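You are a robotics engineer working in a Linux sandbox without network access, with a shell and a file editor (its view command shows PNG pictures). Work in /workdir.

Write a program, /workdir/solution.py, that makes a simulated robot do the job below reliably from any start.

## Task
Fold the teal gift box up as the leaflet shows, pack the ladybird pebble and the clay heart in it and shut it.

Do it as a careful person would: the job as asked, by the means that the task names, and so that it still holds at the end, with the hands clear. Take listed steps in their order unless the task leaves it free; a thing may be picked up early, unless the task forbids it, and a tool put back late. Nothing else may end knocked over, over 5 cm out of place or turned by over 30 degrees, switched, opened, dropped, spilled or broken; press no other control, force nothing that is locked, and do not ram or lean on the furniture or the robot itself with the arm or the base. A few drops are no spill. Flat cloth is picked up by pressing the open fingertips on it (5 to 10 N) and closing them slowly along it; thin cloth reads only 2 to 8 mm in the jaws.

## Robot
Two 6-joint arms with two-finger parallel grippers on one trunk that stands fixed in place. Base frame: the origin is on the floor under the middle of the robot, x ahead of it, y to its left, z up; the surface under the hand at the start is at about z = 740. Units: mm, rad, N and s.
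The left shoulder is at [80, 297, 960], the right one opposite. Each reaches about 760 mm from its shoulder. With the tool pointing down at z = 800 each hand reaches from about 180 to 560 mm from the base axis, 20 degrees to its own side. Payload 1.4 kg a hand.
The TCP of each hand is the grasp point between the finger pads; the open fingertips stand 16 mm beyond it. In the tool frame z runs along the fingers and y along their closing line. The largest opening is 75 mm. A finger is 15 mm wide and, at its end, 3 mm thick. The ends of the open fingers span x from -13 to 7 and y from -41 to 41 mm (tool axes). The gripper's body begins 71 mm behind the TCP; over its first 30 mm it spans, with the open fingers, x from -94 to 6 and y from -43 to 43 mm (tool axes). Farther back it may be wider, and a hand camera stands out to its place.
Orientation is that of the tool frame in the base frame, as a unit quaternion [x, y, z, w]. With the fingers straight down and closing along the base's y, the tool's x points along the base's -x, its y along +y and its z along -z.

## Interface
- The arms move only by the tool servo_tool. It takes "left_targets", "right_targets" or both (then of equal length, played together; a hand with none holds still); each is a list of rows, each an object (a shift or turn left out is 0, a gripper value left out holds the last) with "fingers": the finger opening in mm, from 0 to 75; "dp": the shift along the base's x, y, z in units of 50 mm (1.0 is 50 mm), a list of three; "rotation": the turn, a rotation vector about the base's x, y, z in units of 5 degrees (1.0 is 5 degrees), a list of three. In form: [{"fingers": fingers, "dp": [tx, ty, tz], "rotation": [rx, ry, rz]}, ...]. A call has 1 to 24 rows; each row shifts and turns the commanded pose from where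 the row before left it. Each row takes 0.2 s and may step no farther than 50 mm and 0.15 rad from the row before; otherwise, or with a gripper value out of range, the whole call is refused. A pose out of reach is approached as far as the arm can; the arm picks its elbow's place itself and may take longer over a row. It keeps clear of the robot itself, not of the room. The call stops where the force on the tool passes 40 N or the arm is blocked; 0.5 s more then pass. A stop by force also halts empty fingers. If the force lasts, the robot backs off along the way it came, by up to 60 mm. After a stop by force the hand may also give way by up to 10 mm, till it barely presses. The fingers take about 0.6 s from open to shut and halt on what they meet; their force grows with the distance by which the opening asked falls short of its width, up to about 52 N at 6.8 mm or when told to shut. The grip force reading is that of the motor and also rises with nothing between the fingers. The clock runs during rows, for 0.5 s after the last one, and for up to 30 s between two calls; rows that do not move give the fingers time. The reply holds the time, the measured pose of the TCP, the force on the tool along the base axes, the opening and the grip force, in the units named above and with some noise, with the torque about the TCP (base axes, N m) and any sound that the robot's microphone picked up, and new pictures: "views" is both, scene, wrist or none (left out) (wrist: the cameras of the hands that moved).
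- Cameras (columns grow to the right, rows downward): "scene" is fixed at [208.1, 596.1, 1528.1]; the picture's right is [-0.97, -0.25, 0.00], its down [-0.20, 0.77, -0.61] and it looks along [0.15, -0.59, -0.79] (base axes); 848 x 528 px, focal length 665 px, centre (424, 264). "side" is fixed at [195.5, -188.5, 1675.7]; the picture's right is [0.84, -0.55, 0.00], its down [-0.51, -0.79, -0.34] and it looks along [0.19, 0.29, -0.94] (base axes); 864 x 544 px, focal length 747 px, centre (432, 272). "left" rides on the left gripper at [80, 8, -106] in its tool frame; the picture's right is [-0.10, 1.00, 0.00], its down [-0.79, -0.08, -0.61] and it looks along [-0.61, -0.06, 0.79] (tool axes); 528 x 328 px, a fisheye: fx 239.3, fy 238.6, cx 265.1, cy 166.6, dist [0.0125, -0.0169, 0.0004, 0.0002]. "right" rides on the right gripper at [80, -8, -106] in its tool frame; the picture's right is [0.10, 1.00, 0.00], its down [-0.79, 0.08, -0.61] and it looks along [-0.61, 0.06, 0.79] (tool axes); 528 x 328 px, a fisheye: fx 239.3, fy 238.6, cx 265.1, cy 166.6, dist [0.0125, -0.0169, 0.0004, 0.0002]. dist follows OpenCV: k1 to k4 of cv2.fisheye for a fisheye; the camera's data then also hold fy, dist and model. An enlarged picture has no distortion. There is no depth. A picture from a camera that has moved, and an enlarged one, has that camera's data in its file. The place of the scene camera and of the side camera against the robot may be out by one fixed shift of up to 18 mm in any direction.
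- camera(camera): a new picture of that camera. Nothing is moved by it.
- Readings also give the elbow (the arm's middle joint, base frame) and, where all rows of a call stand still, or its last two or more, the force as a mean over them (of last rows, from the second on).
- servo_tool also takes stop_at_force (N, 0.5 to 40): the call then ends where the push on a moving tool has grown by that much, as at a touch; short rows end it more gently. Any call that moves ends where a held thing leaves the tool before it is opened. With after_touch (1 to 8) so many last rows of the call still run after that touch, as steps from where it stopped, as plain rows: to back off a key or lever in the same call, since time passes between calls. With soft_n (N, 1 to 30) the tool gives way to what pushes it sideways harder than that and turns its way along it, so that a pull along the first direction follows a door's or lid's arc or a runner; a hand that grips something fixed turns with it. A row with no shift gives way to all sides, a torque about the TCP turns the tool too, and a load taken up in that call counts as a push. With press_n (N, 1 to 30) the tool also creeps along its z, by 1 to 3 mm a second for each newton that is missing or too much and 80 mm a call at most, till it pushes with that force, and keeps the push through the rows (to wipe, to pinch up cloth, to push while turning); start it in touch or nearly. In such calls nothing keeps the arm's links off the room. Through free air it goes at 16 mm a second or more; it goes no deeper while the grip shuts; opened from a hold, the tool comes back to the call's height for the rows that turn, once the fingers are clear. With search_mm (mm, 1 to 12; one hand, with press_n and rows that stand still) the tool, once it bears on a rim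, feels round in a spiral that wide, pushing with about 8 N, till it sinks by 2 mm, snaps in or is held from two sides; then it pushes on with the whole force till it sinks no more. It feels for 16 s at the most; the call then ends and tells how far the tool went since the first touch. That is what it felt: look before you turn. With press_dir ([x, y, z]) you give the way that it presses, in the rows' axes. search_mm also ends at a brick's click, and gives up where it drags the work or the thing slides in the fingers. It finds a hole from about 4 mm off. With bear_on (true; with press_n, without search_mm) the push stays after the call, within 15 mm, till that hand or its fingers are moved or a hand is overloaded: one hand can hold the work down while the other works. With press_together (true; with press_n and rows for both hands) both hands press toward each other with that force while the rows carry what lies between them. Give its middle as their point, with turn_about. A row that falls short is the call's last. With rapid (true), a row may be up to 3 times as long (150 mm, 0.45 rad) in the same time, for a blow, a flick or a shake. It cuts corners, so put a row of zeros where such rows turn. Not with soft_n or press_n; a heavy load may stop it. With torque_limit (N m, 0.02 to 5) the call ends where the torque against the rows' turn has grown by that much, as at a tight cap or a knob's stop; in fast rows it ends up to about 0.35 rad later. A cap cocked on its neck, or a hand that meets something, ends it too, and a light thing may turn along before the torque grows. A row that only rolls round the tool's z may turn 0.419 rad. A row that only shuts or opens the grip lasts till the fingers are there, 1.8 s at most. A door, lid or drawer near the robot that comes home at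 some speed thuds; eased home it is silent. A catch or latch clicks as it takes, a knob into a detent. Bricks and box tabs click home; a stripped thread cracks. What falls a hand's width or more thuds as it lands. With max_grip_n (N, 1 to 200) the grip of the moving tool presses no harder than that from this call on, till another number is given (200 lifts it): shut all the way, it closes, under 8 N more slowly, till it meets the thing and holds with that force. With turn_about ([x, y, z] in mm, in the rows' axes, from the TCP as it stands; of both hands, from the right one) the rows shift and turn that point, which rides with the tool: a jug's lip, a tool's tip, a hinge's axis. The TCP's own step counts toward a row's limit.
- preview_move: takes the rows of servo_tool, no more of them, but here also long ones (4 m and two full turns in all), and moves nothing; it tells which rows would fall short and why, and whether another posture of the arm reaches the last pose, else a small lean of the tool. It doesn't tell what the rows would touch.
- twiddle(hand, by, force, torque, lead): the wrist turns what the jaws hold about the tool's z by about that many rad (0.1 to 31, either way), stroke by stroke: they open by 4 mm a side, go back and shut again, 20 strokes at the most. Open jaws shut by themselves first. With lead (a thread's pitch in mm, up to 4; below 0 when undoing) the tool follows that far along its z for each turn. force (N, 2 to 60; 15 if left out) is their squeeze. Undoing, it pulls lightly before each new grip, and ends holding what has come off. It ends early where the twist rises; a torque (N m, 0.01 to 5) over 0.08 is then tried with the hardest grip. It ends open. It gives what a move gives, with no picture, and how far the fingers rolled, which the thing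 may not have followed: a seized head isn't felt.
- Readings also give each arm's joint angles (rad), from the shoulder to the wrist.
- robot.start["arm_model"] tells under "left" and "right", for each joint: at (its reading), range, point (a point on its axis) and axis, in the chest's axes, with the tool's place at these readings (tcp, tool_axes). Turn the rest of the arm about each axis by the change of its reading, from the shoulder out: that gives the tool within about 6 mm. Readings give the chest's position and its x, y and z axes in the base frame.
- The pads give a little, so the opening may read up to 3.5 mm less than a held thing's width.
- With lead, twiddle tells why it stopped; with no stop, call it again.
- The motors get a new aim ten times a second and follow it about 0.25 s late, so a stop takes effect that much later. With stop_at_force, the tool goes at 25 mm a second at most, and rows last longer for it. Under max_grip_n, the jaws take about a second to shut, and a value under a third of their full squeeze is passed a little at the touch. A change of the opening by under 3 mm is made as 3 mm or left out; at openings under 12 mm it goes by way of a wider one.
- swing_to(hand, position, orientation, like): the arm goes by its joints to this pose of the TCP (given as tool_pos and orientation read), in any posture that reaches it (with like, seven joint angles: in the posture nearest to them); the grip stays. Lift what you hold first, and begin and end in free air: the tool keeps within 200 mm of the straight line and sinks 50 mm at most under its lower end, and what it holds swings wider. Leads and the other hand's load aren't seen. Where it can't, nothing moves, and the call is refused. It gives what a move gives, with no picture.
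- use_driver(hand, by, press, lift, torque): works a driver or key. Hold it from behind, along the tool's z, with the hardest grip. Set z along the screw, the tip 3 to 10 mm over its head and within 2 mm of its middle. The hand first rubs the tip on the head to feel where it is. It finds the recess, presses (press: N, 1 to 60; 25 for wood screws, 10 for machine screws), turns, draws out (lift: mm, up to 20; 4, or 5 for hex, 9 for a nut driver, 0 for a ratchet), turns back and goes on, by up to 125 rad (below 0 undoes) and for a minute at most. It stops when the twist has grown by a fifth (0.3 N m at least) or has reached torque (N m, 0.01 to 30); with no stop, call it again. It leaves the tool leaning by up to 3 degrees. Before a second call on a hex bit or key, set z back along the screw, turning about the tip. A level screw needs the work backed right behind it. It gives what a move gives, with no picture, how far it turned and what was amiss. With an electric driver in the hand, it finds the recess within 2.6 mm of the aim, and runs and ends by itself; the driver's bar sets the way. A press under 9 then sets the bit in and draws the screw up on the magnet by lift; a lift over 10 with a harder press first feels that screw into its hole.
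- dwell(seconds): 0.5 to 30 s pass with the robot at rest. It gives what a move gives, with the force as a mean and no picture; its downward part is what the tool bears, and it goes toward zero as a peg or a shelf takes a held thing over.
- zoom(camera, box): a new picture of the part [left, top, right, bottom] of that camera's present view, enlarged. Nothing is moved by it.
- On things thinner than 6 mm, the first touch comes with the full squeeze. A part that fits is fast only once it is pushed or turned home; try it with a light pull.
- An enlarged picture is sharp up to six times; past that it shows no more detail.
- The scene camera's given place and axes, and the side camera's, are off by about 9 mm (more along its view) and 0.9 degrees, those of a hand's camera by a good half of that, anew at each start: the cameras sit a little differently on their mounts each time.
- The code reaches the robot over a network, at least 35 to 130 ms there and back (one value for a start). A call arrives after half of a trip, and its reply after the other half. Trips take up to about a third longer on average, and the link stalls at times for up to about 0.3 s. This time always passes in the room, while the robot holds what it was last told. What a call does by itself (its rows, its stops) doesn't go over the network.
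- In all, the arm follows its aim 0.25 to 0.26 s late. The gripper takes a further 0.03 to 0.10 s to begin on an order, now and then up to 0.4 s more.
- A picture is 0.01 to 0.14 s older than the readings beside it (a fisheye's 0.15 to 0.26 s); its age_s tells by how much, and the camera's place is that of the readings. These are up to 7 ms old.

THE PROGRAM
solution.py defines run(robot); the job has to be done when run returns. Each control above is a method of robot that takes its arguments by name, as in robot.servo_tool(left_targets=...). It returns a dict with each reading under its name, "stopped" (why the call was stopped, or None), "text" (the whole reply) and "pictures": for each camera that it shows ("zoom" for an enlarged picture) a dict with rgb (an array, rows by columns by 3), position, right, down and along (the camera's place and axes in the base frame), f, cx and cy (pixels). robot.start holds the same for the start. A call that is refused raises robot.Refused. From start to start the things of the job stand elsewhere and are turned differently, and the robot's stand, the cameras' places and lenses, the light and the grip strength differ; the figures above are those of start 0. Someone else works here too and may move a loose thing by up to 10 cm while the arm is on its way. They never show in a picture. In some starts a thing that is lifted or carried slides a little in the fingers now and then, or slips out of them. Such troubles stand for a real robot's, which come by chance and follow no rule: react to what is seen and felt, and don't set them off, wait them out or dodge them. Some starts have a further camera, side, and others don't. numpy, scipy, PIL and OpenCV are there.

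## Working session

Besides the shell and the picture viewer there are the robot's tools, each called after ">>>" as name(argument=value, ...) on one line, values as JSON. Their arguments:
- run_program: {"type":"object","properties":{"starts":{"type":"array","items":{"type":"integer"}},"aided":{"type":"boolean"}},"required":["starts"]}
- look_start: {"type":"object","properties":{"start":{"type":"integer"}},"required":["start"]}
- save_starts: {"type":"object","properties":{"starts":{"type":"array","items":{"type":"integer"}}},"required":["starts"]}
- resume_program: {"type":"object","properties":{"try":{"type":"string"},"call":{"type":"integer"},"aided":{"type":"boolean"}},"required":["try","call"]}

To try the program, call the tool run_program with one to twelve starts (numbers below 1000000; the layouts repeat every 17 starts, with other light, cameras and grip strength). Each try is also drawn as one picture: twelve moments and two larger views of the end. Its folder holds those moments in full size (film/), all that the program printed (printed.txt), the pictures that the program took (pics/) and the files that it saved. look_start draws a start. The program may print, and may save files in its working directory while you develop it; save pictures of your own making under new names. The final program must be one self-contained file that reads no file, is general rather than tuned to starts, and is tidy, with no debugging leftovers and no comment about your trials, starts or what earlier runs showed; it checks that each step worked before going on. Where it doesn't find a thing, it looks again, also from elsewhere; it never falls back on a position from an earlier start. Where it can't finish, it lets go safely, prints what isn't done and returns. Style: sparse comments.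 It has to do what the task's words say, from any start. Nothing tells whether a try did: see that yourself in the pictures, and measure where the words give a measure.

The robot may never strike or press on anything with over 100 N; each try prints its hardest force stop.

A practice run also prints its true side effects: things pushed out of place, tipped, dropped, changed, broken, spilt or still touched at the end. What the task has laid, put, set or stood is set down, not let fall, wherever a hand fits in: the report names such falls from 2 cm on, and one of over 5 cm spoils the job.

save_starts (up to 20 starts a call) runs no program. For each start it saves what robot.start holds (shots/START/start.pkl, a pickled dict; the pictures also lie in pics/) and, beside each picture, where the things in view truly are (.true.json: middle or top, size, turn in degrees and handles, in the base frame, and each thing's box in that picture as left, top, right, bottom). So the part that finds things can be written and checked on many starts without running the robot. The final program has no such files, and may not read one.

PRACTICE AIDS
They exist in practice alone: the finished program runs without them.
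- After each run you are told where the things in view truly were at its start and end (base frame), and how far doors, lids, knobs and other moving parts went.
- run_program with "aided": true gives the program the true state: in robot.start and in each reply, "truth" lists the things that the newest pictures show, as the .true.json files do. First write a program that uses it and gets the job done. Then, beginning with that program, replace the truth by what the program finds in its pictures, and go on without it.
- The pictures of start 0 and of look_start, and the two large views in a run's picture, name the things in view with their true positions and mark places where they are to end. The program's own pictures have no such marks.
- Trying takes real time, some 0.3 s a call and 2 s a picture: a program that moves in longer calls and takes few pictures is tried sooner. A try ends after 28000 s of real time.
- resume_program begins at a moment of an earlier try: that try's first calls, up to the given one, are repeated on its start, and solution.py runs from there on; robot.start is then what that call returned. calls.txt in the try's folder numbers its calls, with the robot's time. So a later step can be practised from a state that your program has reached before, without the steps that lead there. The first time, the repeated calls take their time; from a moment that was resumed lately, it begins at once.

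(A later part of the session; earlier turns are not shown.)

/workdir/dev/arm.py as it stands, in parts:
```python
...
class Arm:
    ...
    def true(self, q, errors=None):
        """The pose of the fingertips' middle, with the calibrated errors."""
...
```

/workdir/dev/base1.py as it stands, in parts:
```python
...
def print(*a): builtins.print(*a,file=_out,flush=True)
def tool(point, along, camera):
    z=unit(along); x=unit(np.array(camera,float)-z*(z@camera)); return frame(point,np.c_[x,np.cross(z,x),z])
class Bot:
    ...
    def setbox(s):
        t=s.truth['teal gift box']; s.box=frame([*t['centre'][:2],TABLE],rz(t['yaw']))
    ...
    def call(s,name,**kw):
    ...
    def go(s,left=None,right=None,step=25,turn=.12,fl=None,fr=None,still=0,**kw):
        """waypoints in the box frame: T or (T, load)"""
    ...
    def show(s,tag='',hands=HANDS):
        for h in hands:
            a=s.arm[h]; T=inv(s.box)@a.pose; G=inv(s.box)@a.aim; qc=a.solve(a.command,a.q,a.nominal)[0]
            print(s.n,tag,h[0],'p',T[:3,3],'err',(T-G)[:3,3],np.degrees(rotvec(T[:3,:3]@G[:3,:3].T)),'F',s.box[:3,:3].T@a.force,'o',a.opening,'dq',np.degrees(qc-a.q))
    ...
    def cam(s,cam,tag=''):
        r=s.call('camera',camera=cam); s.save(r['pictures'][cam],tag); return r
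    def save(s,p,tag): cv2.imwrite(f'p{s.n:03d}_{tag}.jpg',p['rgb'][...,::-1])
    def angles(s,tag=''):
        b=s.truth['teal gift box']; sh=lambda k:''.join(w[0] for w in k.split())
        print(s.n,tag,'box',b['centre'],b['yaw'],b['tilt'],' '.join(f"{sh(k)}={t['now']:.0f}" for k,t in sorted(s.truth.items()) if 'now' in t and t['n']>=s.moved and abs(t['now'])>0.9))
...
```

```bash
cd /workdir && cat dev/base1.py dev/cal7.py dev/e3.py last.sh mont.py dev/util.py dev/track0.py
```

```text
import pickle, builtins
np.set_printoptions(precision=1, suppress=True, linewidth=200)
LOG=[]
_out=open('out.txt','w')
def print(*a): builtins.print(*a,file=_out,flush=True)
def tool(point, along, camera):
    z=unit(along); x=unit(np.array(camera,float)-z*(z@camera)); return frame(point,np.c_[x,np.cross(z,x),z])
class Bot:
    def __init__(s, robot):
        s.r=robot; s.last=robot.start; s.n=0; s.truth={}; s.note(robot.start)
        s.arm={h:Arm(h,robot.start) for h in HANDS}
        for h in HANDS: s.arm[h].errors[:18]=CAL[h]
        s.cams=robot.start['pictures']; s.setbox()
    def setbox(s):
        t=s.truth['teal gift box']; s.box=frame([*t['centre'][:2],TABLE],rz(t['yaw']))
    def note(s,r):
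        for t in r.get('truth',[]): s.truth[t['name'].replace('teal gift box ','')]=dict(t,n=s.n)
    def call(s,name,**kw):
        r=getattr(s.r,name)(**kw); s.n+=1
        if 'left_tool_pos' in r:
            s.last=r; s.moved=s.n
            for a in s.arm.values(): a.read(r)
        s.note(r)
        LOG.append(dict(n=s.n,name=name,arms={h:(a.q,a.aim_q,a.command,a.pose) for h,a in s.arm.items()},r={k:v for k,v in r.items() if k!='pictures'}))
        if r.get('stopped'): print('  stopped:',r['stopped'])
        for l in r['text'].split('\n'):
            if not l.startswith(('left_','right_','time','chest','left joints','right joints','taken')) and 'times; it has' not in l: print('  >>',s.n,l)
        return r
    def go(s,left=None,right=None,step=25,turn=.12,fl=None,fr=None,still=0,**kw):
        """waypoints in the box frame: T or (T, load)"""
        paths={h:(p if isinstance(p,list) else [p]) for h,p in (('left',left),('right',right)) if p is not None}
        rows={h:[] for h in paths}
        for k in range(max(map(len,paths.values()))):
            seg={}
            for h,p in paths.items():
                w=p[min(k,len(p)-1)]; T,F=w if isinstance(w,tuple) else (w,(0,0,0))
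                seg[h]=(s.arm[h].aim,s.box@T,s.arm[h].load,s.box[:3,:3]@F)
            n=int(max(1,*[np.ceil(max((np.linalg.norm((B-A)[:3,3])+np.linalg.norm(G-F))/step,np.linalg.norm(rotvec(B[:3,:3]@A[:3,:3].T))/turn+np.linalg.norm(G-F)/5)) for A,B,F,G in seg.values()]))
            for h,(A,B,F,G) in seg.items(): rows[h]+=[s.arm[h].row(blend(A,B,(i+1)/n),F+(G-F)*(i+1)/n) for i in range(n)]
        for h in rows: rows[h]+=[dict(dp=[0,0,0]) for _ in range(still)]
        for h,f in (('left',fl),('right',fr)):
            if f is not None: rows[h][0]['fingers']=f
        N=len(next(iter(rows.values())))
        for i in range(0,N,24):
            k=dict(kw)
            if i+24<N: k.pop('views',None)
            r=s.call('servo_tool',**{h+'_targets':v[i:i+24] for h,v in rows.items()},**k)
            if 'out of reach' in r['text']: raise SystemExit('out of reach')
            if r['stopped']:
                for h in rows: a=s.arm[h]; a.command=a.reading; a.aim_q=a.q; a.load=np.zeros(3)
                break
        return r
    def here(s,h): return inv(s.box)@s.arm[h].aim
    def show(s,tag='',hands=HANDS):
        for h in hands:
            a=s.arm[h]; T=inv(s.box)@a.pose; G=inv(s.box)@a.aim; qc=a.solve(a.command,a.q,a.nominal)[0]
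            print(s.n,tag,h[0],'p',T[:3,3],'err',(T-G)[:3,3],np.degrees(rotvec(T[:3,:3]@G[:3,:3].T)),'F',s.box[:3,:3].T@a.force,'o',a.opening,'dq',np.degrees(qc-a.q))
    def zoom(s,cam,p,w,tag=''):
        c=s.cams[cam]; d=apply(s.box,p)-c['position']; z=d@c['along']
        u=d@c['right']/z*c['f']+c['cx']; v=d@c['down']/z*c['f']+c['cy']; k=w/2*c['f']/z
        r=s.call('zoom',camera=cam,box=[int(u-k),int(v-k*.63),int(u+k),int(v+k*.63)]); s.save(r['pictures']['zoom'],tag); return r
    def cam(s,cam,tag=''):
        r=s.call('camera',camera=cam); s.save(r['pictures'][cam],tag); return r
    def save(s,p,tag): cv2.imwrite(f'p{s.n:03d}_{tag}.jpg',p['rgb'][...,::-1])
    def angles(s,tag=''):
        b=s.truth['teal gift box']; sh=lambda k:''.join(w[0] for w in k.split())
        print(s.n,tag,'box',b['centre'],b['yaw'],b['tilt'],' '.join(f"{sh(k)}={t['now']:.0f}" for k,t in sorted(s.truth.items()) if 'now' in t and t['n']>=s.moved and abs(t['now'])>0.9))
def run(robot):
    try: main(Bot(robot))
    except SystemExit as e: print('EXIT',e)
    finally: pickle.dump(LOG,open('log.pkl','wb'))
CAL={}
CAL['left']=[0.00284, -0.00807, 0.00749, -0.01205, 0.00946, -0.02073, 1.26334, -0.42013, -0.70863, 0.0012, -0.01096, -0.0041, 5.71801, 2.3509, -8.97581, -0.00796, -0.00489, 0.00067]
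CAL['right']=[-0.00957, -0.00578, 0.00159, 0.03721, -0.03949, 0.06898, 7.72301, -1.81826, -2.53575, -0.00254, -0.01013, -0.01378, -3.54215, -0.30174, 3.40921, 0.00594, -0.00669, 0.00388]
def main(b):
    Y=167;X0=72;L=52.3;N='right lid wing'
    H=lambda x,z:tool([x,Y,z],[.65,0,-1],[0,-1,0])
    S=lambda x,z,t=4:tool([x,Y,z],[-np.sin(np.radians(t)),0,-np.cos(np.radians(t))],[0,-1,0])
    b.go(left=H(-30,150),right=S(140,150),fl=0,fr=0)
    b.go(left=H(-30,15),right=S(140,15))
    b.go(left=[H(-30,4),(H(-30,4),[0,0,-18])],step=5)
    e=X0+L+2.7
    b.go(right=[S(e+7,8),S(e+6,0),(S(e+6,0),[0,0,-2]),(S(e,0),[-2,0,-2]),(S(e,0),[-5,0,-2])],step=8)
    P=[]
    for a in np.arange(5,61,5):
        r=np.radians(a); ft=min(1.2,a/10); P.append((S(X0+2.7+L*np.cos(r),L*np.sin(r)),[-5*np.cos(r)-ft*np.sin(r),0,-5*np.sin(r)+ft*np.cos(r)]))
    b.go(right=P,step=10,still=2,views='wrist'); b.show(f'a{a}',['right']); b.save(b.last['pictures']['right'],f'a{a}'); b.angles()
    b.go(right=[P[-1][0],S(140,60)]); b.cam('right'); b.angles()
    if b.truth[N]['now']<15: return
    def W(a):
        r=np.radians(a)
        if a<=90: return S(X0+L*np.cos(r)+2,L*np.sin(r)-10,15)
        return S(X0+(L-10)*np.cos(r)+3*np.sin(r),1.5+(L-10)*np.sin(r)-1.5*np.cos(r),15)
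    for A in (75,90,90,105,120,135,150,165,176):
        b.setbox(); a0=max(15,b.truth[N]['now']-10)
        b.go(right=W(a0)); b.go(right=[W(a) for a in np.linspace(a0,A,int((A-a0)/8))],still=2,views='wrist'); b.show(f'A{A}',['right']); b.angles()
        if A==120: b.call('dwell',seconds=20)
        b.go(right=[W(a) for a in np.linspace(A,a0,int((A-a0)/8))],still=2,views='wrist'); b.angles('   rest');  b.save(b.last['pictures']['right'],f'A{A}')
    for i in range(2): b.call('dwell',seconds=20); b.call('camera',camera='right'); b.angles()
#!/bin/bash
d=$(ls -dt runs/*/ | head -1); echo $d; cat $d/out.txt; tail -5 $d/printed.txt; python3 mont.py v/m.png ${1:-4} ${2:-440} $d/p*.jpg
import sys, cv2, numpy as np
def mont(files, out, cols, w):
    ims=[]
    for f in files:
        im=cv2.imread(f) if isinstance(f,str) else f
        h=int(im.shape[0]*w/im.shape[1]); im=cv2.resize(im,(w,h),interpolation=cv2.INTER_AREA if w<im.shape[1] else cv2.INTER_CUBIC)
        if isinstance(f,str): cv2.putText(im,'/'.join(f.split('/')[-3:]),(3,12),0,0.4,(0,0,255),1)
        ims.append(im)
    H=max(i.shape[0] for i in ims)
    rows=(len(ims)+cols-1)//cols
    M=np.zeros((rows*H,cols*w,3),np.uint8)
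    for k,im in enumerate(ims): M[k//cols*H:k//cols*H+im.shape[0],k%cols*w:k%cols*w+w]=im
    cv2.imwrite(out,M)
if __name__=='__main__':
    mont(sys.argv[4:],sys.argv[1],int(sys.argv[2]),int(sys.argv[3]))
import numpy as np, json, cv2, pickle, glob
from scipy.spatial.transform import Rotation as Rot
np.set_printoptions(precision=1, suppress=True, linewidth=200)
def pic(f):
    c={k:(np.array(v) if isinstance(v,list) else v) for k,v in json.load(open(f[:-4]+'.json')).items()}
    c['rgb']=cv2.imread(f)[...,::-1].copy(); return c
def proj(c,P):
    d=np.array(P)-c['position']; x,y,z=d@c['right'],d@c['down'],d@c['along']
    if c.get('model')=='fisheye':
        r=np.hypot(x,y)+1e-9; t=np.arctan2(r,z); k=c['dist']; t=t*(1+k[0]*t**2+k[1]*t**4+k[2]*t**6+k[3]*t**8)
        return np.stack([x/r*t*c['f']+c['cx'],y/r*t*c['fy']+c['cy']],-1)
    return np.stack([x/z*c['f']+c['cx'],y/z*c['f']+c['cy']],-1)
from util import *
from kin import *
from scipy import ndimage as ndi
def arc(c,r,a0,a1,n): return [(c[0]+r*np.cos(a),c[1]+r*np.sin(a)) for a in np.radians(np.linspace(a0,a1,n))]
# chains of the right half, card on the left of the direction of travel
CH=[[(11,-110),(80.3,-110)],[(81,-108.2),(100,-106.5),(125,-91.5),(125,-56)],[(127,-50.6),(145,-50.6)],[(146,-46.5),(210.7,-43.8),(210.7,-11)],[(210.7,11),(210.7,43.8),(146,46.5)],[(145,50.6),(127,50.6)],
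[(125,56),(125,91.5),(100,106.5)],[(92,119.5),(101,126),(113,138),(124.3,153),(124.3,181),(74,199)],[(67.5,208),(67.5,240)],[(47,261),(0,261)],[(74.7,-10),(74.7,10)],[(79.5,10),(79.5,-10)]]
def samples(step=3):
    P,N,I=[],[],[]; k=0
    for ch in CH:
        for a,b in zip(ch,ch[1:]):
            a,b=np.array(a),np.array(b); L=np.linalg.norm(b-a); t=(b-a)/L
            for s in np.arange(2,L-1.5,step):
                for m in (1,-1):
                    P.append([*((a+t*s)*[m,1]),0]); N.append([t[1]*m,-t[0],0]); I.append(k)
            k+=1
    return np.array(P),np.array(N),np.array(I)
SP,SN,SI=samples()
def teal(rgb):
    f=rgb.astype('f4'); return cv2.GaussianBlur((f[...,1]+f[...,2])/2-f[...,0],(0,0),.7)
def samp(im,uv): return ndi.map_coordinates(im,[uv[...,1],uv[...,0]],order=1,mode='nearest')
def match(c,T,V,P,N,rng):
    uv=proj(c,P); t=proj(c,P+np.cross(N,[0,0,1]))-uv; n=np.stack([t[:,1],-t[:,0]],1); n/=np.linalg.norm(n,axis=1)[:,None]
    n*=np.sign(np.sum(n*(proj(c,P+N)-uv),1))[:,None]
    s=np.arange(-rng-3,rng+3.01,.5); L=uv[:,None]+s[None,:,None]*n[:,None]
    pr=samp(T,L); g=(pr[:,4:-8]-pr[:,8:-4]); k=np.clip(g.argmax(1),1,g.shape[1]-2); i=np.arange(len(P))
    a,b,d=g[i,k-1],g[i,k],g[i,k+1]; off=s[k+6]+.5*np.clip(.5*(a-d)/np.minimum(a-2*b+d,-1e-6),-1,1)
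    q=uv+n*off[:,None]; h,w=T.shape
    ok=(b>10)&(q[:,0]>4)&(q[:,0]<w-5)&(q[:,1]>4)&(q[:,1]<h-5)&(samp(V,q+4*n)>.7*samp(V,q-3*n))&(b>=a)&(b>=d)
    return ok,q,n
def moved(c,x):
    R=rot(x[3:]); d=dict(c); d['position']=c['position']+x[:3]
    for k in ('right','down','along'): d[k]=R@c[k]
    return d
def fitcam(c,P,N,rngs=(25,18,12,8,5,3,2,2)):
    T=teal(c['rgb']); V=cv2.GaussianBlur(c['rgb'].astype('f4').mean(2),(0,0),1)
    for rng in rngs:
        ok,q,n=match(c,T,V,P,N,rng)
        for it in range(3):
            f=lambda x:np.sum((proj(moved(c,x),P[ok])-q[ok])*n[ok],1)
            r=f(np.zeros(6)); J=np.stack([(f(e*1e-4)-r)/1e-4 for e in np.eye(6)],1)
            w=1/(1+(r/(rng*.25))**2); H=(J.T*w)@J+np.diag([.01]*3+[100]*3)
            c=moved(c,-np.linalg.solve(H,(J.T*w)@r))
    return c,ok,q,n,r,H
```

View /workdir/start0/pics/000_scene.png

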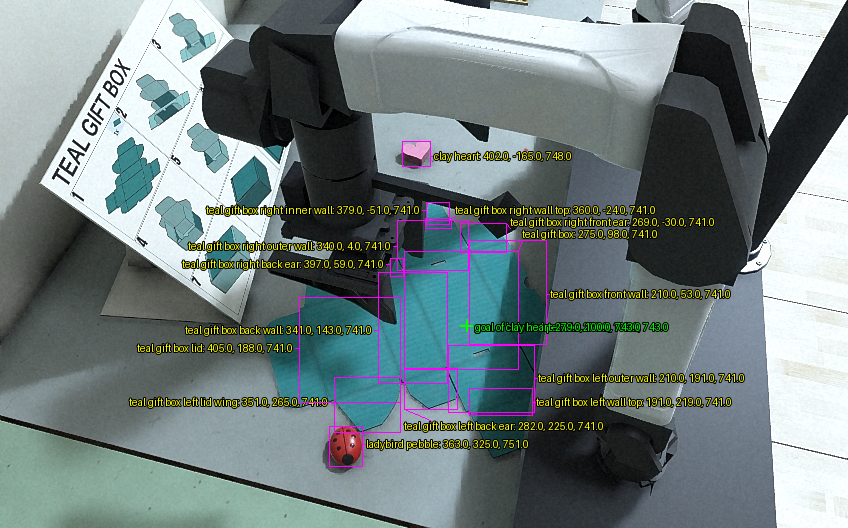

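```bash
cd /workdir && ls v runs pics shots/0 shots/0/pics && python3 -c "
import json
d=json.load(open('shots/0/pics/000_scene.true.json'))
for t in (d if isinstance(d,list) else d.get('things',d)): print(t)
"
```

```text
pics:

runs:
002_start6
003_start7
004_start15
004_start7
005_start7
006_start7
007_start7
008_start7
009_start7
010_start7
011_start7

shots/0:
pics
start.pkl

shots/0/pics:
000_left.json
000_left.png
000_left.true.json
000_right.json
000_right.png
000_right.true.json
000_scene.json
000_scene.png
000_scene.true.json
000_side.json
000_side.png
000_side.true.json

v:
fing.pkl
fit15.pkl
fit7.pkl
m.png
m2.png
rect.png
{'name': 'teal gift box', 'centre': [275.0, 98.0, 741.0], 'size': [166.0, 98.0, 3.0], 'yaw': -55.0, 'tilt': 0, 'foot_top_z': [740.0, 743.0], 'box': [404, 251, 518, 369]}
{'name': 'ladybird pebble', 'centre': [363.0, 325.0, 751.0], 'size': [48.0, 38.0, 22.0], 'yaw': -64.0, 'tilt': 0, 'foot_top_z': [740.0, 762.0], 'box': [329, 426, 362, 466]}
{'name': 'teal gift box inside', 'top': [279.0, 100.0, 743.0], 'size': [122.0, 71.0], 'yaw': -55.0}
{'name': 'clay heart', 'centre': [402.0, -165.0, 748.0], 'size': [48.0, 40.0, 17.0], 'yaw': -148.0, 'tilt': 0, 'foot_top_z': [740.0, 757.0], 'box': [402, 141, 430, 166]}
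{'name': 'teal gift box right front ear', 'centre': [269.0, -30.0, 741.0], 'handles': [[281.0, -41.0, 741.0]], 'moves': 'turns', 'axis': [-0.82, -0.57, 0.0], 'pivot': [255.0, -14.0, 741.0], 'now': -0.0, 'shut_open': [90.0, 0.0], 'box': [460, 223, 506, 252]}
{'name': 'teal gift box right outer wall', 'centre': [340.0, 4.0, 741.0], 'moves': 'turns', 'axis': [-0.82, -0.57, 0.0], 'pivot': [323.0, 29.0, 741.0], 'now': -0.0, 'shut_open': [90.0, 0.0], 'box': [397, 220, 468, 270]}
{'name': 'teal gift box right wall top', 'centre': [360.0, -24.0, 741.0], 'moves': 'turns', 'axis': [-0.82, -0.57, 0.0], 'pivot': [358.0, -21.0, 741.0], 'now': -0.0, 'shut_open': [90.0, 0.0], 'box': [425, 218, 451, 228]}
{'name': 'teal gift box right inner wall', 'centre': [379.0, -51.0, 741.0], 'handles': [[391.0, -69.0, 741.0]], 'moves': 'turns', 'axis': [-0.82, -0.57, 0.0], 'pivot': [362.0, -26.0, 741.0], 'now': -0.0, 'shut_open': [90.0, 0.0], 'box': [426, 202, 449, 224]}
{'name': 'teal gift box front wall', 'centre': [210.0, 53.0, 741.0], 'moves': 'turns', 'axis': [-0.57, 0.82, 0.0], 'pivot': [235.0, 70.0, 741.0], 'now': 0.0, 'shut_open': [90.0, 0.0], 'box': [469, 240, 546, 344]}
{'name': 'teal gift box left back ear', 'centre': [282.0, 225.0, 741.0], 'handles': [[270.0, 236.0, 741.0]], 'moves': 'turns', 'axis': [0.82, 0.57, 0.0], 'pivot': [296.0, 209.0, 741.0], 'now': 0.0, 'shut_open': [90.0, 0.0], 'box': [404, 368, 457, 409]}
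{'name': 'teal gift box left lid wing', 'centre': [351.0, 265.0, 741.0], 'handles': [[346.0, 288.0, 741.0]], 'moves': 'turns', 'axis': [0.82, 0.57, 0.0], 'pivot': [362.0, 246.0, 741.0], 'now': 0.0, 'shut_open': [90.0, 0.0], 'box': [334, 377, 400, 432]}
{'name': 'teal gift box right back ear', 'centre': [397.0, 59.0, 741.0], 'handles': [[403.0, 44.0, 741.0]], 'moves': 'turns', 'axis': [-0.82, -0.57, 0.0], 'pivot': [387.0, 78.0, 741.0], 'now': 0.0, 'shut_open': [90.0, 0.0], 'box': [390, 258, 403, 276]}
{'name': 'teal gift box left outer wall', 'centre': [210.0, 191.0, 741.0], 'moves': 'turns', 'axis': [0.82, 0.57, 0.0], 'pivot': [228.0, 166.0, 741.0], 'now': -0.0, 'shut_open': [90.0, 0.0], 'box': [448, 345, 534, 412]}
{'name': 'teal gift box back wall', 'centre': [341.0, 143.0, 741.0], 'moves': 'turns', 'axis': [0.57, -0.82, 0.0], 'pivot': [316.0, 126.0, 741.0], 'now': -0.0, 'shut_open': [90.0, 0.0], 'box': [378, 272, 447, 383]}
{'name': 'teal gift box lid', 'centre': [405.0, 188.0, 741.0], 'moves': 'turns', 'axis': [0.57, -0.82, 0.0], 'pivot': [366.0, 161.0, 741.0], 'now': -0.0, 'shut_open': [90.0, 0.0], 'box': [299, 297, 400, 402]}
{'name': 'teal gift box left wall top', 'centre': [191.0, 219.0, 741.0], 'moves': 'turns', 'axis': [0.82, 0.57, 0.0], 'pivot': [193.0, 216.0, 741.0], 'now': -0.0, 'shut_open': [90.0, 0.0], 'box': [469, 388, 532, 415]}
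```

```bash
cd /workdir && sed -i "s/Y=167;X0=72;L=52.3;N='right lid wing'/Y=-74;X0=80;L=45;N='right front ear'/" dev/e3.py && cat dev/arm.py dev/base1.py dev/cal7.py dev/e3.py > solution.py && ls runs/002_start6 runs/002_start6/pics | head -40
```

```text
runs/002_start6:
calls.txt
film
film.png
pics
printed.txt
solution.py
zooms.pkl

runs/002_start6/pics:
000_left.json
000_left.png
000_right.json
000_right.png
000_scene.json
000_scene.png
000_side.json
000_side.png
001_zoom.json
001_zoom.png
002_zoom.json
002_zoom.png
003_zoom.json
003_zoom.png
004_zoom.json
004_zoom.png
005_zoom.json
005_zoom.png
006_zoom.json
006_zoom.png
007_zoom.json
007_zoom.png
008_zoom.json
008_zoom.png
009_zoom.json
009_zoom.png
010_zoom.json
010_zoom.png
011_zoom.json
011_zoom.png
```

>>> run_program(starts=[7], aided=true)

```text
start 7: the program ran to its end; ended at 13 s after 7 calls; force stops 0; side effects: gift box front is still touched; picture: runs/012_start7/film.png
truly, at the start (base frame, mm): teal gift box middle [364.0, -8.0, 741.0], turned -98.0 degrees; ladybird pebble middle [286.0, 249.0, 751.0], turned -126.0 degrees; teal gift box inside top [368.0, -8.0, 743.0], turned -98.0 degrees; clay heart middle [290.0, -398.0, 748.0], turned -104.0 degrees; teal gift box right inner wall middle [340.0, -187.0, 741.0], turned to -0.0 degrees (shut 90.0, open 0.0); teal gift box right wall top middle [345.0, -154.0, 741.0], turned to -0.0 degrees (shut 90.0, open 0.0); teal gift box right outer wall middle [349.0, -121.0, 741.0], turned to -0.0 degrees (shut 90.0, open 0.0); teal gift box right back ear middle [428.0, -118.0, 741.0], turned to 0.0 degrees (shut 90.0, open 0.0); teal gift box right lid wing middle [507.0, -122.0, 741.0], turned to 0.0 degrees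 (shut 90.0, open 0.0); teal gift box right front ear middle [273.0, -98.0, 741.0], turned to -0.0 degrees (shut 90.0, open 0.0); teal gift box left front ear middle [300.0, 103.0, 741.0], turned to -0.0 degrees (shut 90.0, open 0.0); teal gift box front wall middle [286.0, 3.0, 741.0], turned to 0.0 degrees (shut 90.0, open 0.0); teal gift box back wall middle [443.0, -18.0, 741.0], turned to -0.0 degrees (shut 90.0, open 0.0); teal gift box left outer wall middle [379.0, 105.0, 741.0], turned to -0.0 degrees (shut 90.0, open 0.0); teal gift box left wall top middle [384.0, 139.0, 741.0], turned to -0.0 degrees (shut 90.0, open 0.0); teal gift box lid middle [520.0, -28.0, 741.0], turned to -0.0 degrees (shut 90.0, open 0.0)
truly, at the end (base frame, mm): teal gift box middle [364.0, -8.0, 742.0], turned -98.0 degrees; ladybird pebble middle [286.0, 249.0, 751.0], turned -126.0 degrees; teal gift box inside top [368.0, -8.0, 743.0], turned -98.0 degrees; clay heart middle [290.0, -398.0, 748.0], turned -104.0 degrees; teal gift box front wall middle [286.0, 3.0, 741.0], turned to -0.0 degrees (shut 90.0, open 0.0); teal gift box left front ear middle [300.0, 103.0, 741.0], turned to 0.0 degrees (shut 90.0, open 0.0); teal gift box right front ear middle [273.0, -97.0, 746.0], turned to 11.1 degrees (shut 90.0, open 0.0); teal gift box right wall top middle [345.0, -154.0, 742.0], turned to -0.0 degrees (shut 90.0, open 0.0); teal gift box left outer wall middle [379.0, 105.0, 742.0], turned to 0.0 degrees (shut 90.0, open 0.0); teal gift box right outer wall middle [349.0, -121.0, 742.0], turned to -0.0 degrees (shut 90.0, open 0.0); teal gift box right inner wall middle [340.0, -187.0, 742.0], turned to -0.0 degrees (shut 90.0, open 0.0); teal gift box left wall top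 middle [384.0, 139.0, 742.0], turned to -0.0 degrees (shut 90.0, open 0.0); teal gift box back wall middle [443.0, -18.0, 742.0], turned to -0.0 degrees (shut 90.0, open 0.0); teal gift box left inner wall middle [388.0, 172.0, 742.0], turned to -0.0 degrees (shut 90.0, open 0.0); teal gift box left back ear middle [455.0, 82.0, 742.0], turned to 0.0 degrees (shut 90.0, open 0.0); teal gift box right back ear middle [428.0, -118.0, 742.0], turned to 0.0 degrees (shut 90.0, open 0.0)
truly, parts that move: teal gift box right inner wall turns from 90 (shut) to 0 (open) degrees: -0 at the start, -0 to -0 on the way, -0 at the end; teal gift box right wall top turns from 90 (shut) to 0 (open) degrees: -0 at the start, -0 to -0 on the way, -0 at the end; teal gift box right outer wall turns from 90 (shut) to 0 (open) degrees: -0 at the start, -0 to -0 on the way, -0 at the end; teal gift box right back ear turns from 90 (shut) to 0 (open) degrees: 0 at the start, 0 to 0 on the way, 0 at the end; teal gift box right lid wing turns from 90 (shut) to 0 (open) degrees: 0 at the start, 0 to 0 on the way, 0 at the end; teal gift box right front ear turns from 90 (shut) to 0 (open) degrees: -0 at the start, -0 to 11.1 on the way, 11.1 at the end; teal gift box left front ear turns from 90 (shut) to 0 (open) degrees: -0 at the start, -0 to -0 on the way, 0 at the end; teal gift box front wall turns from 90 (shut) to 0 (open) degrees: 0 at the start, 0 to 0 on the way, -0 at the end
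```

```bash
cd /workdir && ./last.sh 4 400
```

```text
runs/012_start7/
5 a60 r p [ 85.8 -64.5  39.1] err [-19.4   9.5   0.2] [ 1.9  4.3 -0.1] F [ 1.5  0.1 -0.9] o 0.0 dq [ 0.3 -0.  -0.6  0.5 -0.1  0.5]
5  box [364.0, -8.0, 742.0] -98.0 0 rfe=11
7  box [364.0, -8.0, 742.0] -98.0 0 rfe=11
```

View /workdir/runs/012_start7/film.png

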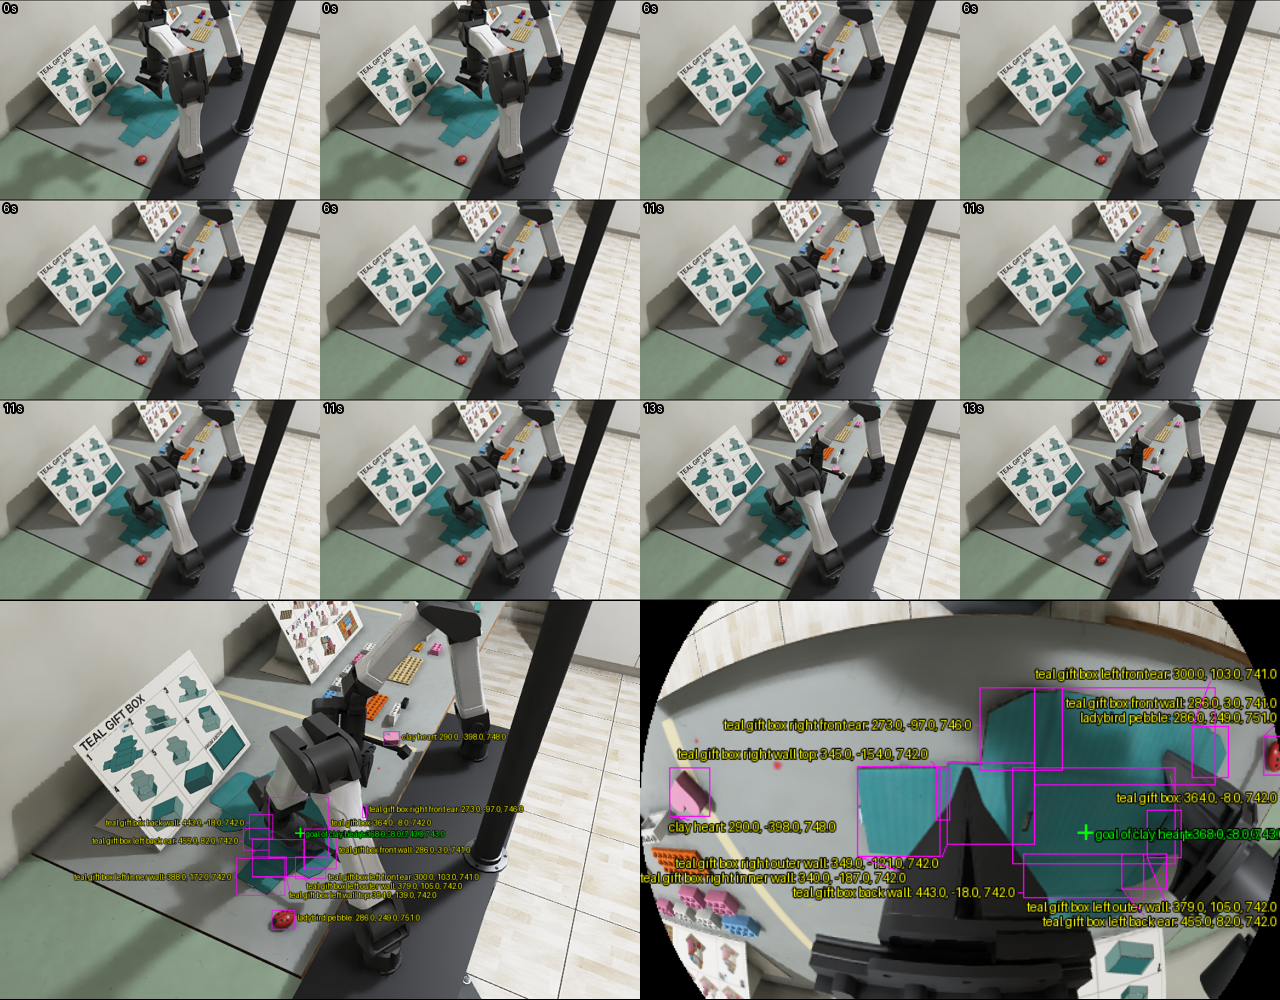

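```bash
cd /workdir && python3 mont.py v/m2.png 4 440 runs/002_start6/pics/00[1-8]_zoom.png
```

```text
(no output)
```

View /workdir/v/m2.png

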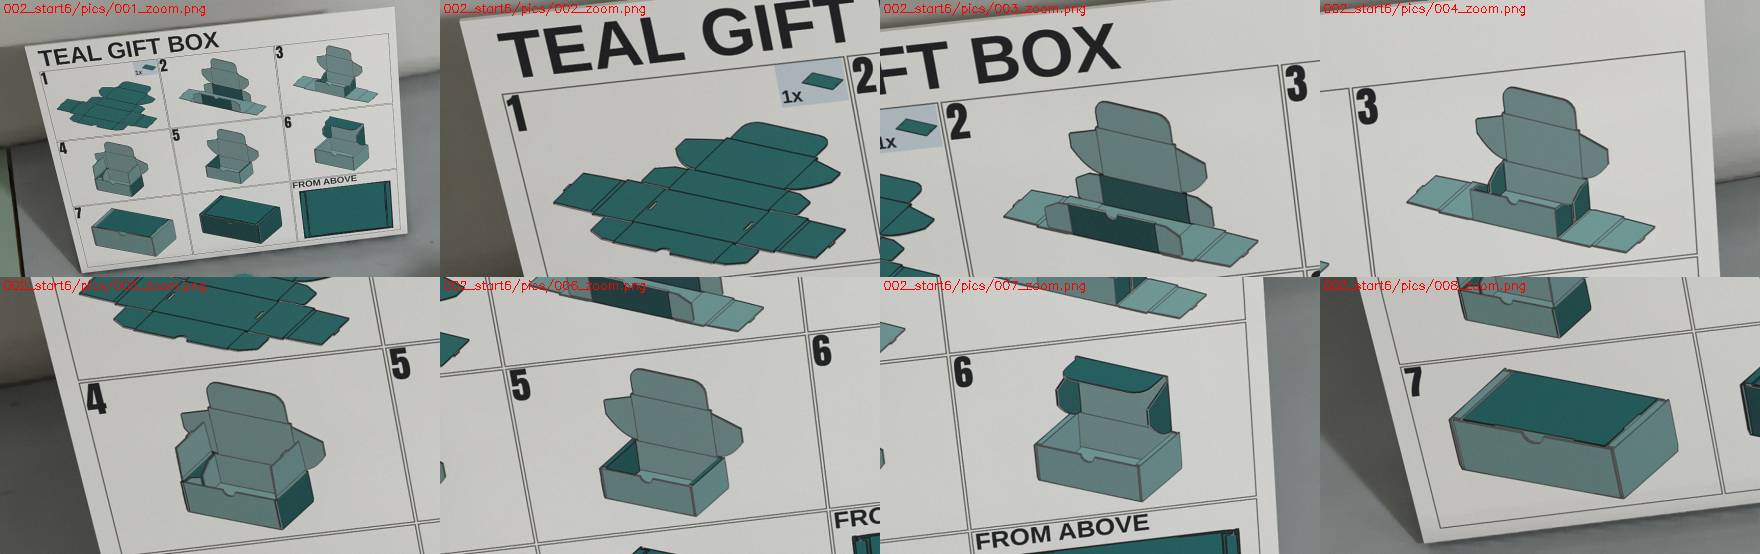

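```bash
cd /workdir && cat > dev/e3.py <<'EOF'
def main(b):
    Y=-76;X0=80;L=45;N='right front ear'
    H=lambda x,z:tool([x,Y,z],[.8,0,-1],[0,-1,0])
    S=lambda x,z,t=4:tool([x,Y,z],[-np.sin(np.radians(t)),0,-np.cos(np.radians(t))],[0,-1,0])
    b.go(left=H(-30,150),right=S(140,150),fl=0,fr=0)
    b.go(left=H(-30,15),right=S(140,15))
    b.go(left=[H(-30,4),(H(-30,4),[0,0,-20])],step=5)
    e=X0+L+2.7
    b.go(right=[S(e+7,8),S(e+6,0),(S(e+6,0),[0,0,-2]),(S(e,0),[-2,0,-2]),(S(e,0),[-5,0,-2])],step=8)
    P=[]
    for a in np.arange(5,31,5):
        r=np.radians(a); ft=min(1.2,a/10); P.append((S(X0+2.7+L*np.cos(r),L*np.sin(r)),[-5*np.cos(r)-ft*np.sin(r),0,-5*np.sin(r)+ft*np.cos(r)]))
    b.go(right=P,step=10,still=2,views='wrist'); b.show(f'a{a}',['right']); b.save(b.last['pictures']['right'],f'a{a}'); b.angles()
    b.go(right=[P[-1][0],S(140,30)]); b.cam('right'); b.angles()
    if b.truth[N]['now']<6: return
    b.go(right=[S(140,4,35),S(120,3,35),S(105,5,35),S(95,15,30)],step=8,still=2,views='wrist'); b.angles('scoop'); b.save(b.last['pictures']['right'],f'scoop')
    def W(a):
        r=np.radians(a); k=L-13
        return S(X0+k*np.cos(r)+3.5*np.sin(r),1.5+k*np.sin(r)-3*np.cos(r),30)
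    for A in (75,90,90,105,120,135,150,165,176):
        b.setbox(); a0=max(45,b.truth[N]['now']-10)
        b.go(right=W(a0)); b.go(right=[W(a) for a in np.linspace(a0,A,int((A-a0)/8))],still=2,views='wrist'); b.show(f'A{A}',['right']); b.angles()
        if A==120: b.call('dwell',seconds=20)
        b.go(right=[W(a) for a in np.linspace(A,50,int((A-50)/8))]+[S(125,20,30)],still=2,views='wrist'); b.angles('   rest');  b.save(b.last['pictures']['right'],f'A{A}')
    for i in range(2): b.call('dwell',seconds=20); b.call('camera',camera='right'); b.angles()
    # and back again
    V=lambda x,z:S(x,z,0)
    for x in (80,90,100):
        b.go(right=[V(110,70),V(45,70),V(45,32),V(x,32)],step=10,still=2,views='wrist'); b.angles(f'back{x}')
        b.go(right=[V(45,32),V(45,70)],step=10,still=2,views='wrist'); b.angles('   rest')
EOF
cat dev/arm.py dev/base1.py dev/cal7.py dev/e3.py > solution.py
```

```text
(no output)
```

>>> run_program(starts=[7], aided=true)

```text
start 7: the program ran to its end; ended at 13 s after 8 calls; force stops 0; side effects: gift box front is still touched; picture: runs/013_start7/film.png
truly, at the start (base frame, mm): teal gift box middle [364.0, -8.0, 741.0], turned -98.0 degrees; ladybird pebble middle [286.0, 249.0, 751.0], turned -126.0 degrees; teal gift box inside top [368.0, -8.0, 743.0], turned -98.0 degrees; clay heart middle [290.0, -398.0, 748.0], turned -104.0 degrees; teal gift box right inner wall middle [340.0, -187.0, 741.0], turned to -0.0 degrees (shut 90.0, open 0.0); teal gift box right wall top middle [345.0, -154.0, 741.0], turned to -0.0 degrees (shut 90.0, open 0.0); teal gift box right outer wall middle [349.0, -121.0, 741.0], turned to -0.0 degrees (shut 90.0, open 0.0); teal gift box right back ear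 middle [428.0, -118.0, 741.0], turned to 0.0 degrees (shut 90.0, open 0.0); teal gift box right lid wing middle [507.0, -122.0, 741.0], turned to 0.0 degrees (shut 90.0, open 0.0); teal gift box right front ear middle [273.0, -98.0, 741.0], turned to -0.0 degrees (shut 90.0, open 0.0); teal gift box left front ear middle [300.0, 103.0, 741.0], turned to -0.0 degrees (shut 90.0, open 0.0); teal gift box front wall middle [286.0, 3.0, 741.0], turned to 0.0 degrees (shut 90.0, open 0.0); teal gift box back wall middle [443.0, -18.0, 741.0], turned to -0.0 degrees (shut 90.0, open 0.0); teal gift box left outer wall middle [379.0, 105.0, 741.0], turned to -0.0 degrees (shut 90.0, open 0.0); teal gift box left wall top middle [384.0, 139.0, 741.0], turned to -0.0 degrees (shut 90.0, open 0.0); teal gift box lid middle [520.0, -28.0, 741.0], turned to -0.0 degrees (shut 90.0, open 0.0)
truly, at the end (base frame, mm): teal gift box middle [364.0, -8.0, 742.0], turned -98.0 degrees; ladybird pebble middle [286.0, 249.0, 751.0], turned -126.0 degrees; teal gift box inside top [368.0, -8.0, 743.0], turned -98.0 degrees; clay heart middle [290.0, -398.0, 748.0], turned -104.0 degrees; teal gift box front wall middle [286.0, 3.0, 741.0], turned to -0.0 degrees (shut 90.0, open 0.0); teal gift box right front ear middle [273.0, -98.0, 744.0], turned to 6.5 degrees (shut 90.0, open 0.0); teal gift box left front ear middle [300.0, 103.0, 741.0], turned to 0.0 degrees (shut 90.0, open 0.0); teal gift box right wall top middle [345.0, -154.0, 742.0], turned to -0.0 degrees (shut 90.0, open 0.0); teal gift box right outer wall middle [349.0, -121.0, 742.0], turned to -0.0 degrees (shut 90.0, open 0.0); teal gift box right inner wall middle [340.0, -187.0, 742.0], turned to -0.0 degrees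 (shut 90.0, open 0.0); teal gift box left outer wall middle [379.0, 105.0, 742.0], turned to 0.0 degrees (shut 90.0, open 0.0); teal gift box left wall top middle [384.0, 139.0, 742.0], turned to -0.0 degrees (shut 90.0, open 0.0); teal gift box left inner wall middle [388.0, 172.0, 742.0], turned to -0.0 degrees (shut 90.0, open 0.0); teal gift box back wall middle [443.0, -18.0, 742.0], turned to -0.0 degrees (shut 90.0, open 0.0); teal gift box right back ear middle [428.0, -118.0, 742.0], turned to 0.0 degrees (shut 90.0, open 0.0); teal gift box left back ear middle [455.0, 82.0, 742.0], turned to 0.0 degrees (shut 90.0, open 0.0)
truly, parts that move: teal gift box right inner wall turns from 90 (shut) to 0 (open) degrees: -0 at the start, -0 to -0 on the way, -0 at the end; teal gift box right wall top turns from 90 (shut) to 0 (open) degrees: -0 at the start, -0 to -0 on the way, -0 at the end; teal gift box right outer wall turns from 90 (shut) to 0 (open) degrees: -0 at the start, -0 to -0 on the way, -0 at the end; teal gift box right back ear turns from 90 (shut) to 0 (open) degrees: 0 at the start, 0 to 0 on the way, 0 at the end; teal gift box right lid wing turns from 90 (shut) to 0 (open) degrees: 0 at the start, 0 to 0 on the way, 0 at the end; teal gift box right front ear turns from 90 (shut) to 0 (open) degrees: -0 at the start, -0 to 24.5 on the way, 6.5 at the end; teal gift box left front ear turns from 90 (shut) to 0 (open) degrees: -0 at the start, -0 to -0 on the way, 0 at the end; teal gift box front wall turns from 90 (shut) to 0 (open) degrees: 0 at the start, 0 to 0 on the way, -0 at the end
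```

```bash
cd /workdir && ./last.sh 4 400
```

```text
runs/013_start7/
5 a30 r p [120.8 -72.6  20. ] err [-0.8  3.4 -2.5] [0.5 0.7 0.1] F [ 5.1  1.3 -2. ] o 0.0 dq [ 1.2 -0.9 -1.6 -3.6 -3.5  2. ]
5  box [364.0, -8.0, 742.0] -98.0 0 rfe=24
7  box [364.0, -8.0, 742.0] -98.0 0 rfe=6
  >> 8 right hand out of reach, approached as far as the arm can: row 4 (row 4: the arm would meet the robot's body; short by 7.0 mm and 0.105 rad)
EXIT out of reach
```

```bash
cd /workdir && sed -i "s/Y=-76;X0=80;L=45;N='right front ear'/Y=76;X0=80;L=45;N='right back ear'/; s/np.arange(5,31,5)/np.arange(5,36,5)/" dev/e3.py && cat dev/arm.py dev/base1.py dev/cal7.py dev/e3.py > solution.py
```

```text
(no output)
```

>>> run_program(starts=[7], aided=true)

```text
start 7: the program ran to its end; ended at 12 s after 7 calls; force stops 0; side effects: gift box back is still touched; picture: runs/014_start7/film.png
truly, at the start (base frame, mm): teal gift box middle [364.0, -8.0, 741.0], turned -98.0 degrees; ladybird pebble middle [286.0, 249.0, 751.0], turned -126.0 degrees; teal gift box inside top [368.0, -8.0, 743.0], turned -98.0 degrees; clay heart middle [290.0, -398.0, 748.0], turned -104.0 degrees; teal gift box right inner wall middle [340.0, -187.0, 741.0], turned to -0.0 degrees (shut 90.0, open 0.0); teal gift box right wall top middle [345.0, -154.0, 741.0], turned to -0.0 degrees (shut 90.0, open 0.0); teal gift box right outer wall middle [349.0, -121.0, 741.0], turned to -0.0 degrees (shut 90.0, open 0.0); teal gift box right back ear middle [428.0, -118.0, 741.0], turned to 0.0 degrees (shut 90.0, open 0.0); teal gift box right lid wing middle [507.0, -122.0, 741.0], turned to 0.0 degrees (shut 90.0, open 0.0); teal gift box right front ear middle [273.0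, -98.0, 741.0], turned to -0.0 degrees (shut 90.0, open 0.0); teal gift box left front ear middle [300.0, 103.0, 741.0], turned to -0.0 degrees (shut 90.0, open 0.0); teal gift box front wall middle [286.0, 3.0, 741.0], turned to 0.0 degrees (shut 90.0, open 0.0); teal gift box back wall middle [443.0, -18.0, 741.0], turned to -0.0 degrees (shut 90.0, open 0.0); teal gift box left outer wall middle [379.0, 105.0, 741.0], turned to -0.0 degrees (shut 90.0, open 0.0); teal gift box left wall top middle [384.0, 139.0, 741.0], turned to -0.0 degrees (shut 90.0, open 0.0); teal gift box lid middle [520.0, -28.0, 741.0], turned to -0.0 degrees (shut 90.0, open 0.0)
truly, at the end (base frame, mm): teal gift box middle [364.0, -8.0, 742.0], turned -98.0 degrees; ladybird pebble middle [286.0, 249.0, 751.0], turned -126.0 degrees; teal gift box inside top [368.0, -8.0, 743.0], turned -98.0 degrees; clay heart middle [290.0, -398.0, 748.0], turned -104.0 degrees; teal gift box back wall middle [443.0, -18.0, 741.0], turned to -0.0 degrees (shut 90.0, open 0.0); teal gift box right back ear middle [428.0, -118.0, 743.0], turned to 4.9 degrees (shut 90.0, open 0.0); teal gift box left back ear middle [455.0, 82.0, 742.0], turned to 0.0 degrees (shut 90.0, open 0.0); teal gift box right wall top middle [345.0, -154.0, 742.0], turned to -0.0 degrees (shut 90.0, open 0.0); teal gift box right outer wall middle [349.0, -121.0, 742.0], turned to -0.0 degrees (shut 90.0, open 0.0); teal gift box lid middle [520.0, -28.0, 741.0], turned to 0.0 degrees (shut 90.0, open 0.0); teal gift box right inner wall middle [340.0, -187.0, 742.0], turned to -0.0 degrees (shut 90.0, open 0.0); teal gift box left lid wing middle [532.0, 65.0, 742.0], turned to 0.0 degrees (shut 90.0, open 0.0); teal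 gift box right lid wing middle [507.0, -122.0, 742.0], turned to 0.0 degrees (shut 90.0, open 0.0); teal gift box left outer wall middle [379.0, 105.0, 742.0], turned to 0.0 degrees (shut 90.0, open 0.0); teal gift box left wall top middle [384.0, 139.0, 742.0], turned to -0.0 degrees (shut 90.0, open 0.0); teal gift box tuck flap middle [594.0, -38.0, 742.0], turned to -0.0 degrees (shut 90.0, open 0.0)
truly, parts that move: teal gift box right inner wall turns from 90 (shut) to 0 (open) degrees: -0 at the start, -0 to -0 on the way, -0 at the end; teal gift box right wall top turns from 90 (shut) to 0 (open) degrees: -0 at the start, -0 to -0 on the way, -0 at the end; teal gift box right outer wall turns from 90 (shut) to 0 (open) degrees: -0 at the start, -0 to -0 on the way, -0 at the end; teal gift box right back ear turns from 90 (shut) to 0 (open) degrees: 0 at the start, 0 to 21.4 on the way, 4.9 at the end; teal gift box right lid wing turns from 90 (shut) to 0 (open) degrees: 0 at the start, 0 to 0 on the way, 0 at the end; teal gift box right front ear turns from 90 (shut) to 0 (open) degrees: -0 at the start, -0 to -0 on the way, -0 at the end; teal gift box left front ear turns from 90 (shut) to 0 (open) degrees: -0 at the start, -0 to -0 on the way, -0 at the end; teal gift box front wall turns from 90 (shut) to 0 (open) degrees: 0 at the start, 0 to 0 on the way, 0 at the end
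```

```bash
cd /workdir && ./last.sh 4 400
```

```text
runs/014_start7/
5 a35 r p [120.6  77.5  18.2] err [ 1.   1.5 -7.6] [ 0.3  0.5 -0.3] F [ 5.2  1.6 -1.8] o 0.0 dq [ 1.7 -0.7 -1.8 -1.5 -4.1  1.6]
5  box [364.0, -8.0, 742.0] -98.0 0 rbe=21
7  box [364.0, -8.0, 742.0] -98.0 0 rbe=5
```

```bash
cd /workdir && sed -i "s/ft=min(1.2,a\/10)/ft=min(2.5,a\/10)/; s/\['now'\]<6: return/['now']<3: return/" dev/e3.py && cat dev/arm.py dev/base1.py dev/cal7.py dev/e3.py > solution.py
```

```text
(no output)
```

>>> run_program(starts=[7], aided=true)

```text
start 7: the program ran to its end; ended at 162 s after 48 calls; force stops 0; side effects: gift box back is still touched; picture: runs/015_start7/film.png
truly, at the start (base frame, mm): teal gift box middle [364.0, -8.0, 741.0], turned -98.0 degrees; ladybird pebble middle [286.0, 249.0, 751.0], turned -126.0 degrees; teal gift box inside top [368.0, -8.0, 743.0], turned -98.0 degrees; clay heart middle [290.0, -398.0, 748.0], turned -104.0 degrees; teal gift box right inner wall middle [340.0, -187.0, 741.0], turned to -0.0 degrees (shut 90.0, open 0.0); teal gift box right wall top middle [345.0, -154.0, 741.0], turned to -0.0 degrees (shut 90.0, open 0.0); teal gift box right outer wall middle [349.0, -121.0, 741.0], turned to -0.0 degrees (shut 90.0, open 0.0); teal gift box right back ear middle [428.0, -118.0, 741.0], turned to 0.0 degrees (shut 90.0, open 0.0); teal gift box right lid wing middle [507.0, -122.0, 741.0], turned to 0.0 degrees (shut 90.0, open 0.0); teal gift box right front ear middle [273.0, -98.0, 741.0], turned to -0.0 degrees (shut 90.0, open 0.0); teal gift box left front ear middle [300.0, 103.0, 741.0], turned to -0.0 degrees (shut 90.0, open 0.0); teal gift box front wall middle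 [286.0, 3.0, 741.0], turned to 0.0 degrees (shut 90.0, open 0.0); teal gift box back wall middle [443.0, -18.0, 741.0], turned to -0.0 degrees (shut 90.0, open 0.0); teal gift box left outer wall middle [379.0, 105.0, 741.0], turned to -0.0 degrees (shut 90.0, open 0.0); teal gift box left wall top middle [384.0, 139.0, 741.0], turned to -0.0 degrees (shut 90.0, open 0.0); teal gift box lid middle [520.0, -28.0, 741.0], turned to -0.0 degrees (shut 90.0, open 0.0)
truly, at the end (base frame, mm): teal gift box middle [364.0, -8.0, 742.0], turned -98.0 degrees; ladybird pebble middle [286.0, 249.0, 751.0], turned -126.0 degrees; teal gift box inside top [368.0, -8.0, 743.0], turned -98.0 degrees; clay heart middle [290.0, -398.0, 748.0], turned -104.0 degrees; teal gift box back wall middle [443.0, -18.0, 741.0], turned to -0.0 degrees (shut 90.0, open 0.0); teal gift box left back ear middle [455.0, 82.0, 742.0], turned to 0.0 degrees (shut 90.0, open 0.0); teal gift box right back ear middle [428.0, -118.0, 747.0], turned to 14.1 degrees (shut 90.0, open 0.0); teal gift box lid middle [520.0, -28.0, 741.0], turned to 0.0 degrees (shut 90.0, open 0.0); teal gift box left lid wing middle [532.0, 65.0, 742.0], turned to 0.0 degrees (shut 90.0, open 0.0); teal gift box left outer wall middle [379.0, 105.0, 742.0], turned to 0.0 degrees (shut 90.0, open 0.0); teal gift box right lid wing middle [507.0, -122.0, 742.0], turned to 0.0 degrees (shut 90.0, open 0.0); teal gift box right outer wall middle [349.0, -121.0, 742.0], turned to -0.0 degrees (shut 90.0, open 0.0); teal gift box left wall top middle [384.0, 139.0, 742.0], turned to -0.0 degrees (shut 90.0, open 0.0); teal gift box right wall top middle [345.0, -154.0, 742.0], turned to -0.0 degrees (shut 90.0, open 0.0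); teal gift box tuck flap middle [594.0, -38.0, 742.0], turned to -0.0 degrees (shut 90.0, open 0.0); teal gift box front wall middle [286.0, 3.0, 742.0], turned to -0.0 degrees (shut 90.0, open 0.0)
truly, parts that move: teal gift box right inner wall turns from 90 (shut) to 0 (open) degrees: -0 at the start, -0 to -0 on the way, 0 at the end; teal gift box right wall top turns from 90 (shut) to 0 (open) degrees: -0 at the start, -0 to -0 on the way, -0 at the end; teal gift box right outer wall turns from 90 (shut) to 0 (open) degrees: -0 at the start, -0 to -0 on the way, -0 at the end; teal gift box right back ear turns from 90 (shut) to 0 (open) degrees: 0 at the start, 0 to 35.3 on the way, 14.1 at the end; teal gift box right lid wing turns from 90 (shut) to 0 (open) degrees: 0 at the start, 0 to 0 on the way, 0 at the end; teal gift box right front ear turns from 90 (shut) to 0 (open) degrees: -0 at the start, -0 to -0 on the way, -0 at the end; teal gift box left front ear turns from 90 (shut) to 0 (open) degrees: -0 at the start, -0 to -0 on the way, -0 at the end; teal gift box front wall turns from 90 (shut) to 0 (open) degrees: 0 at the start, 0 to 0 on the way, -0 at the end
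```

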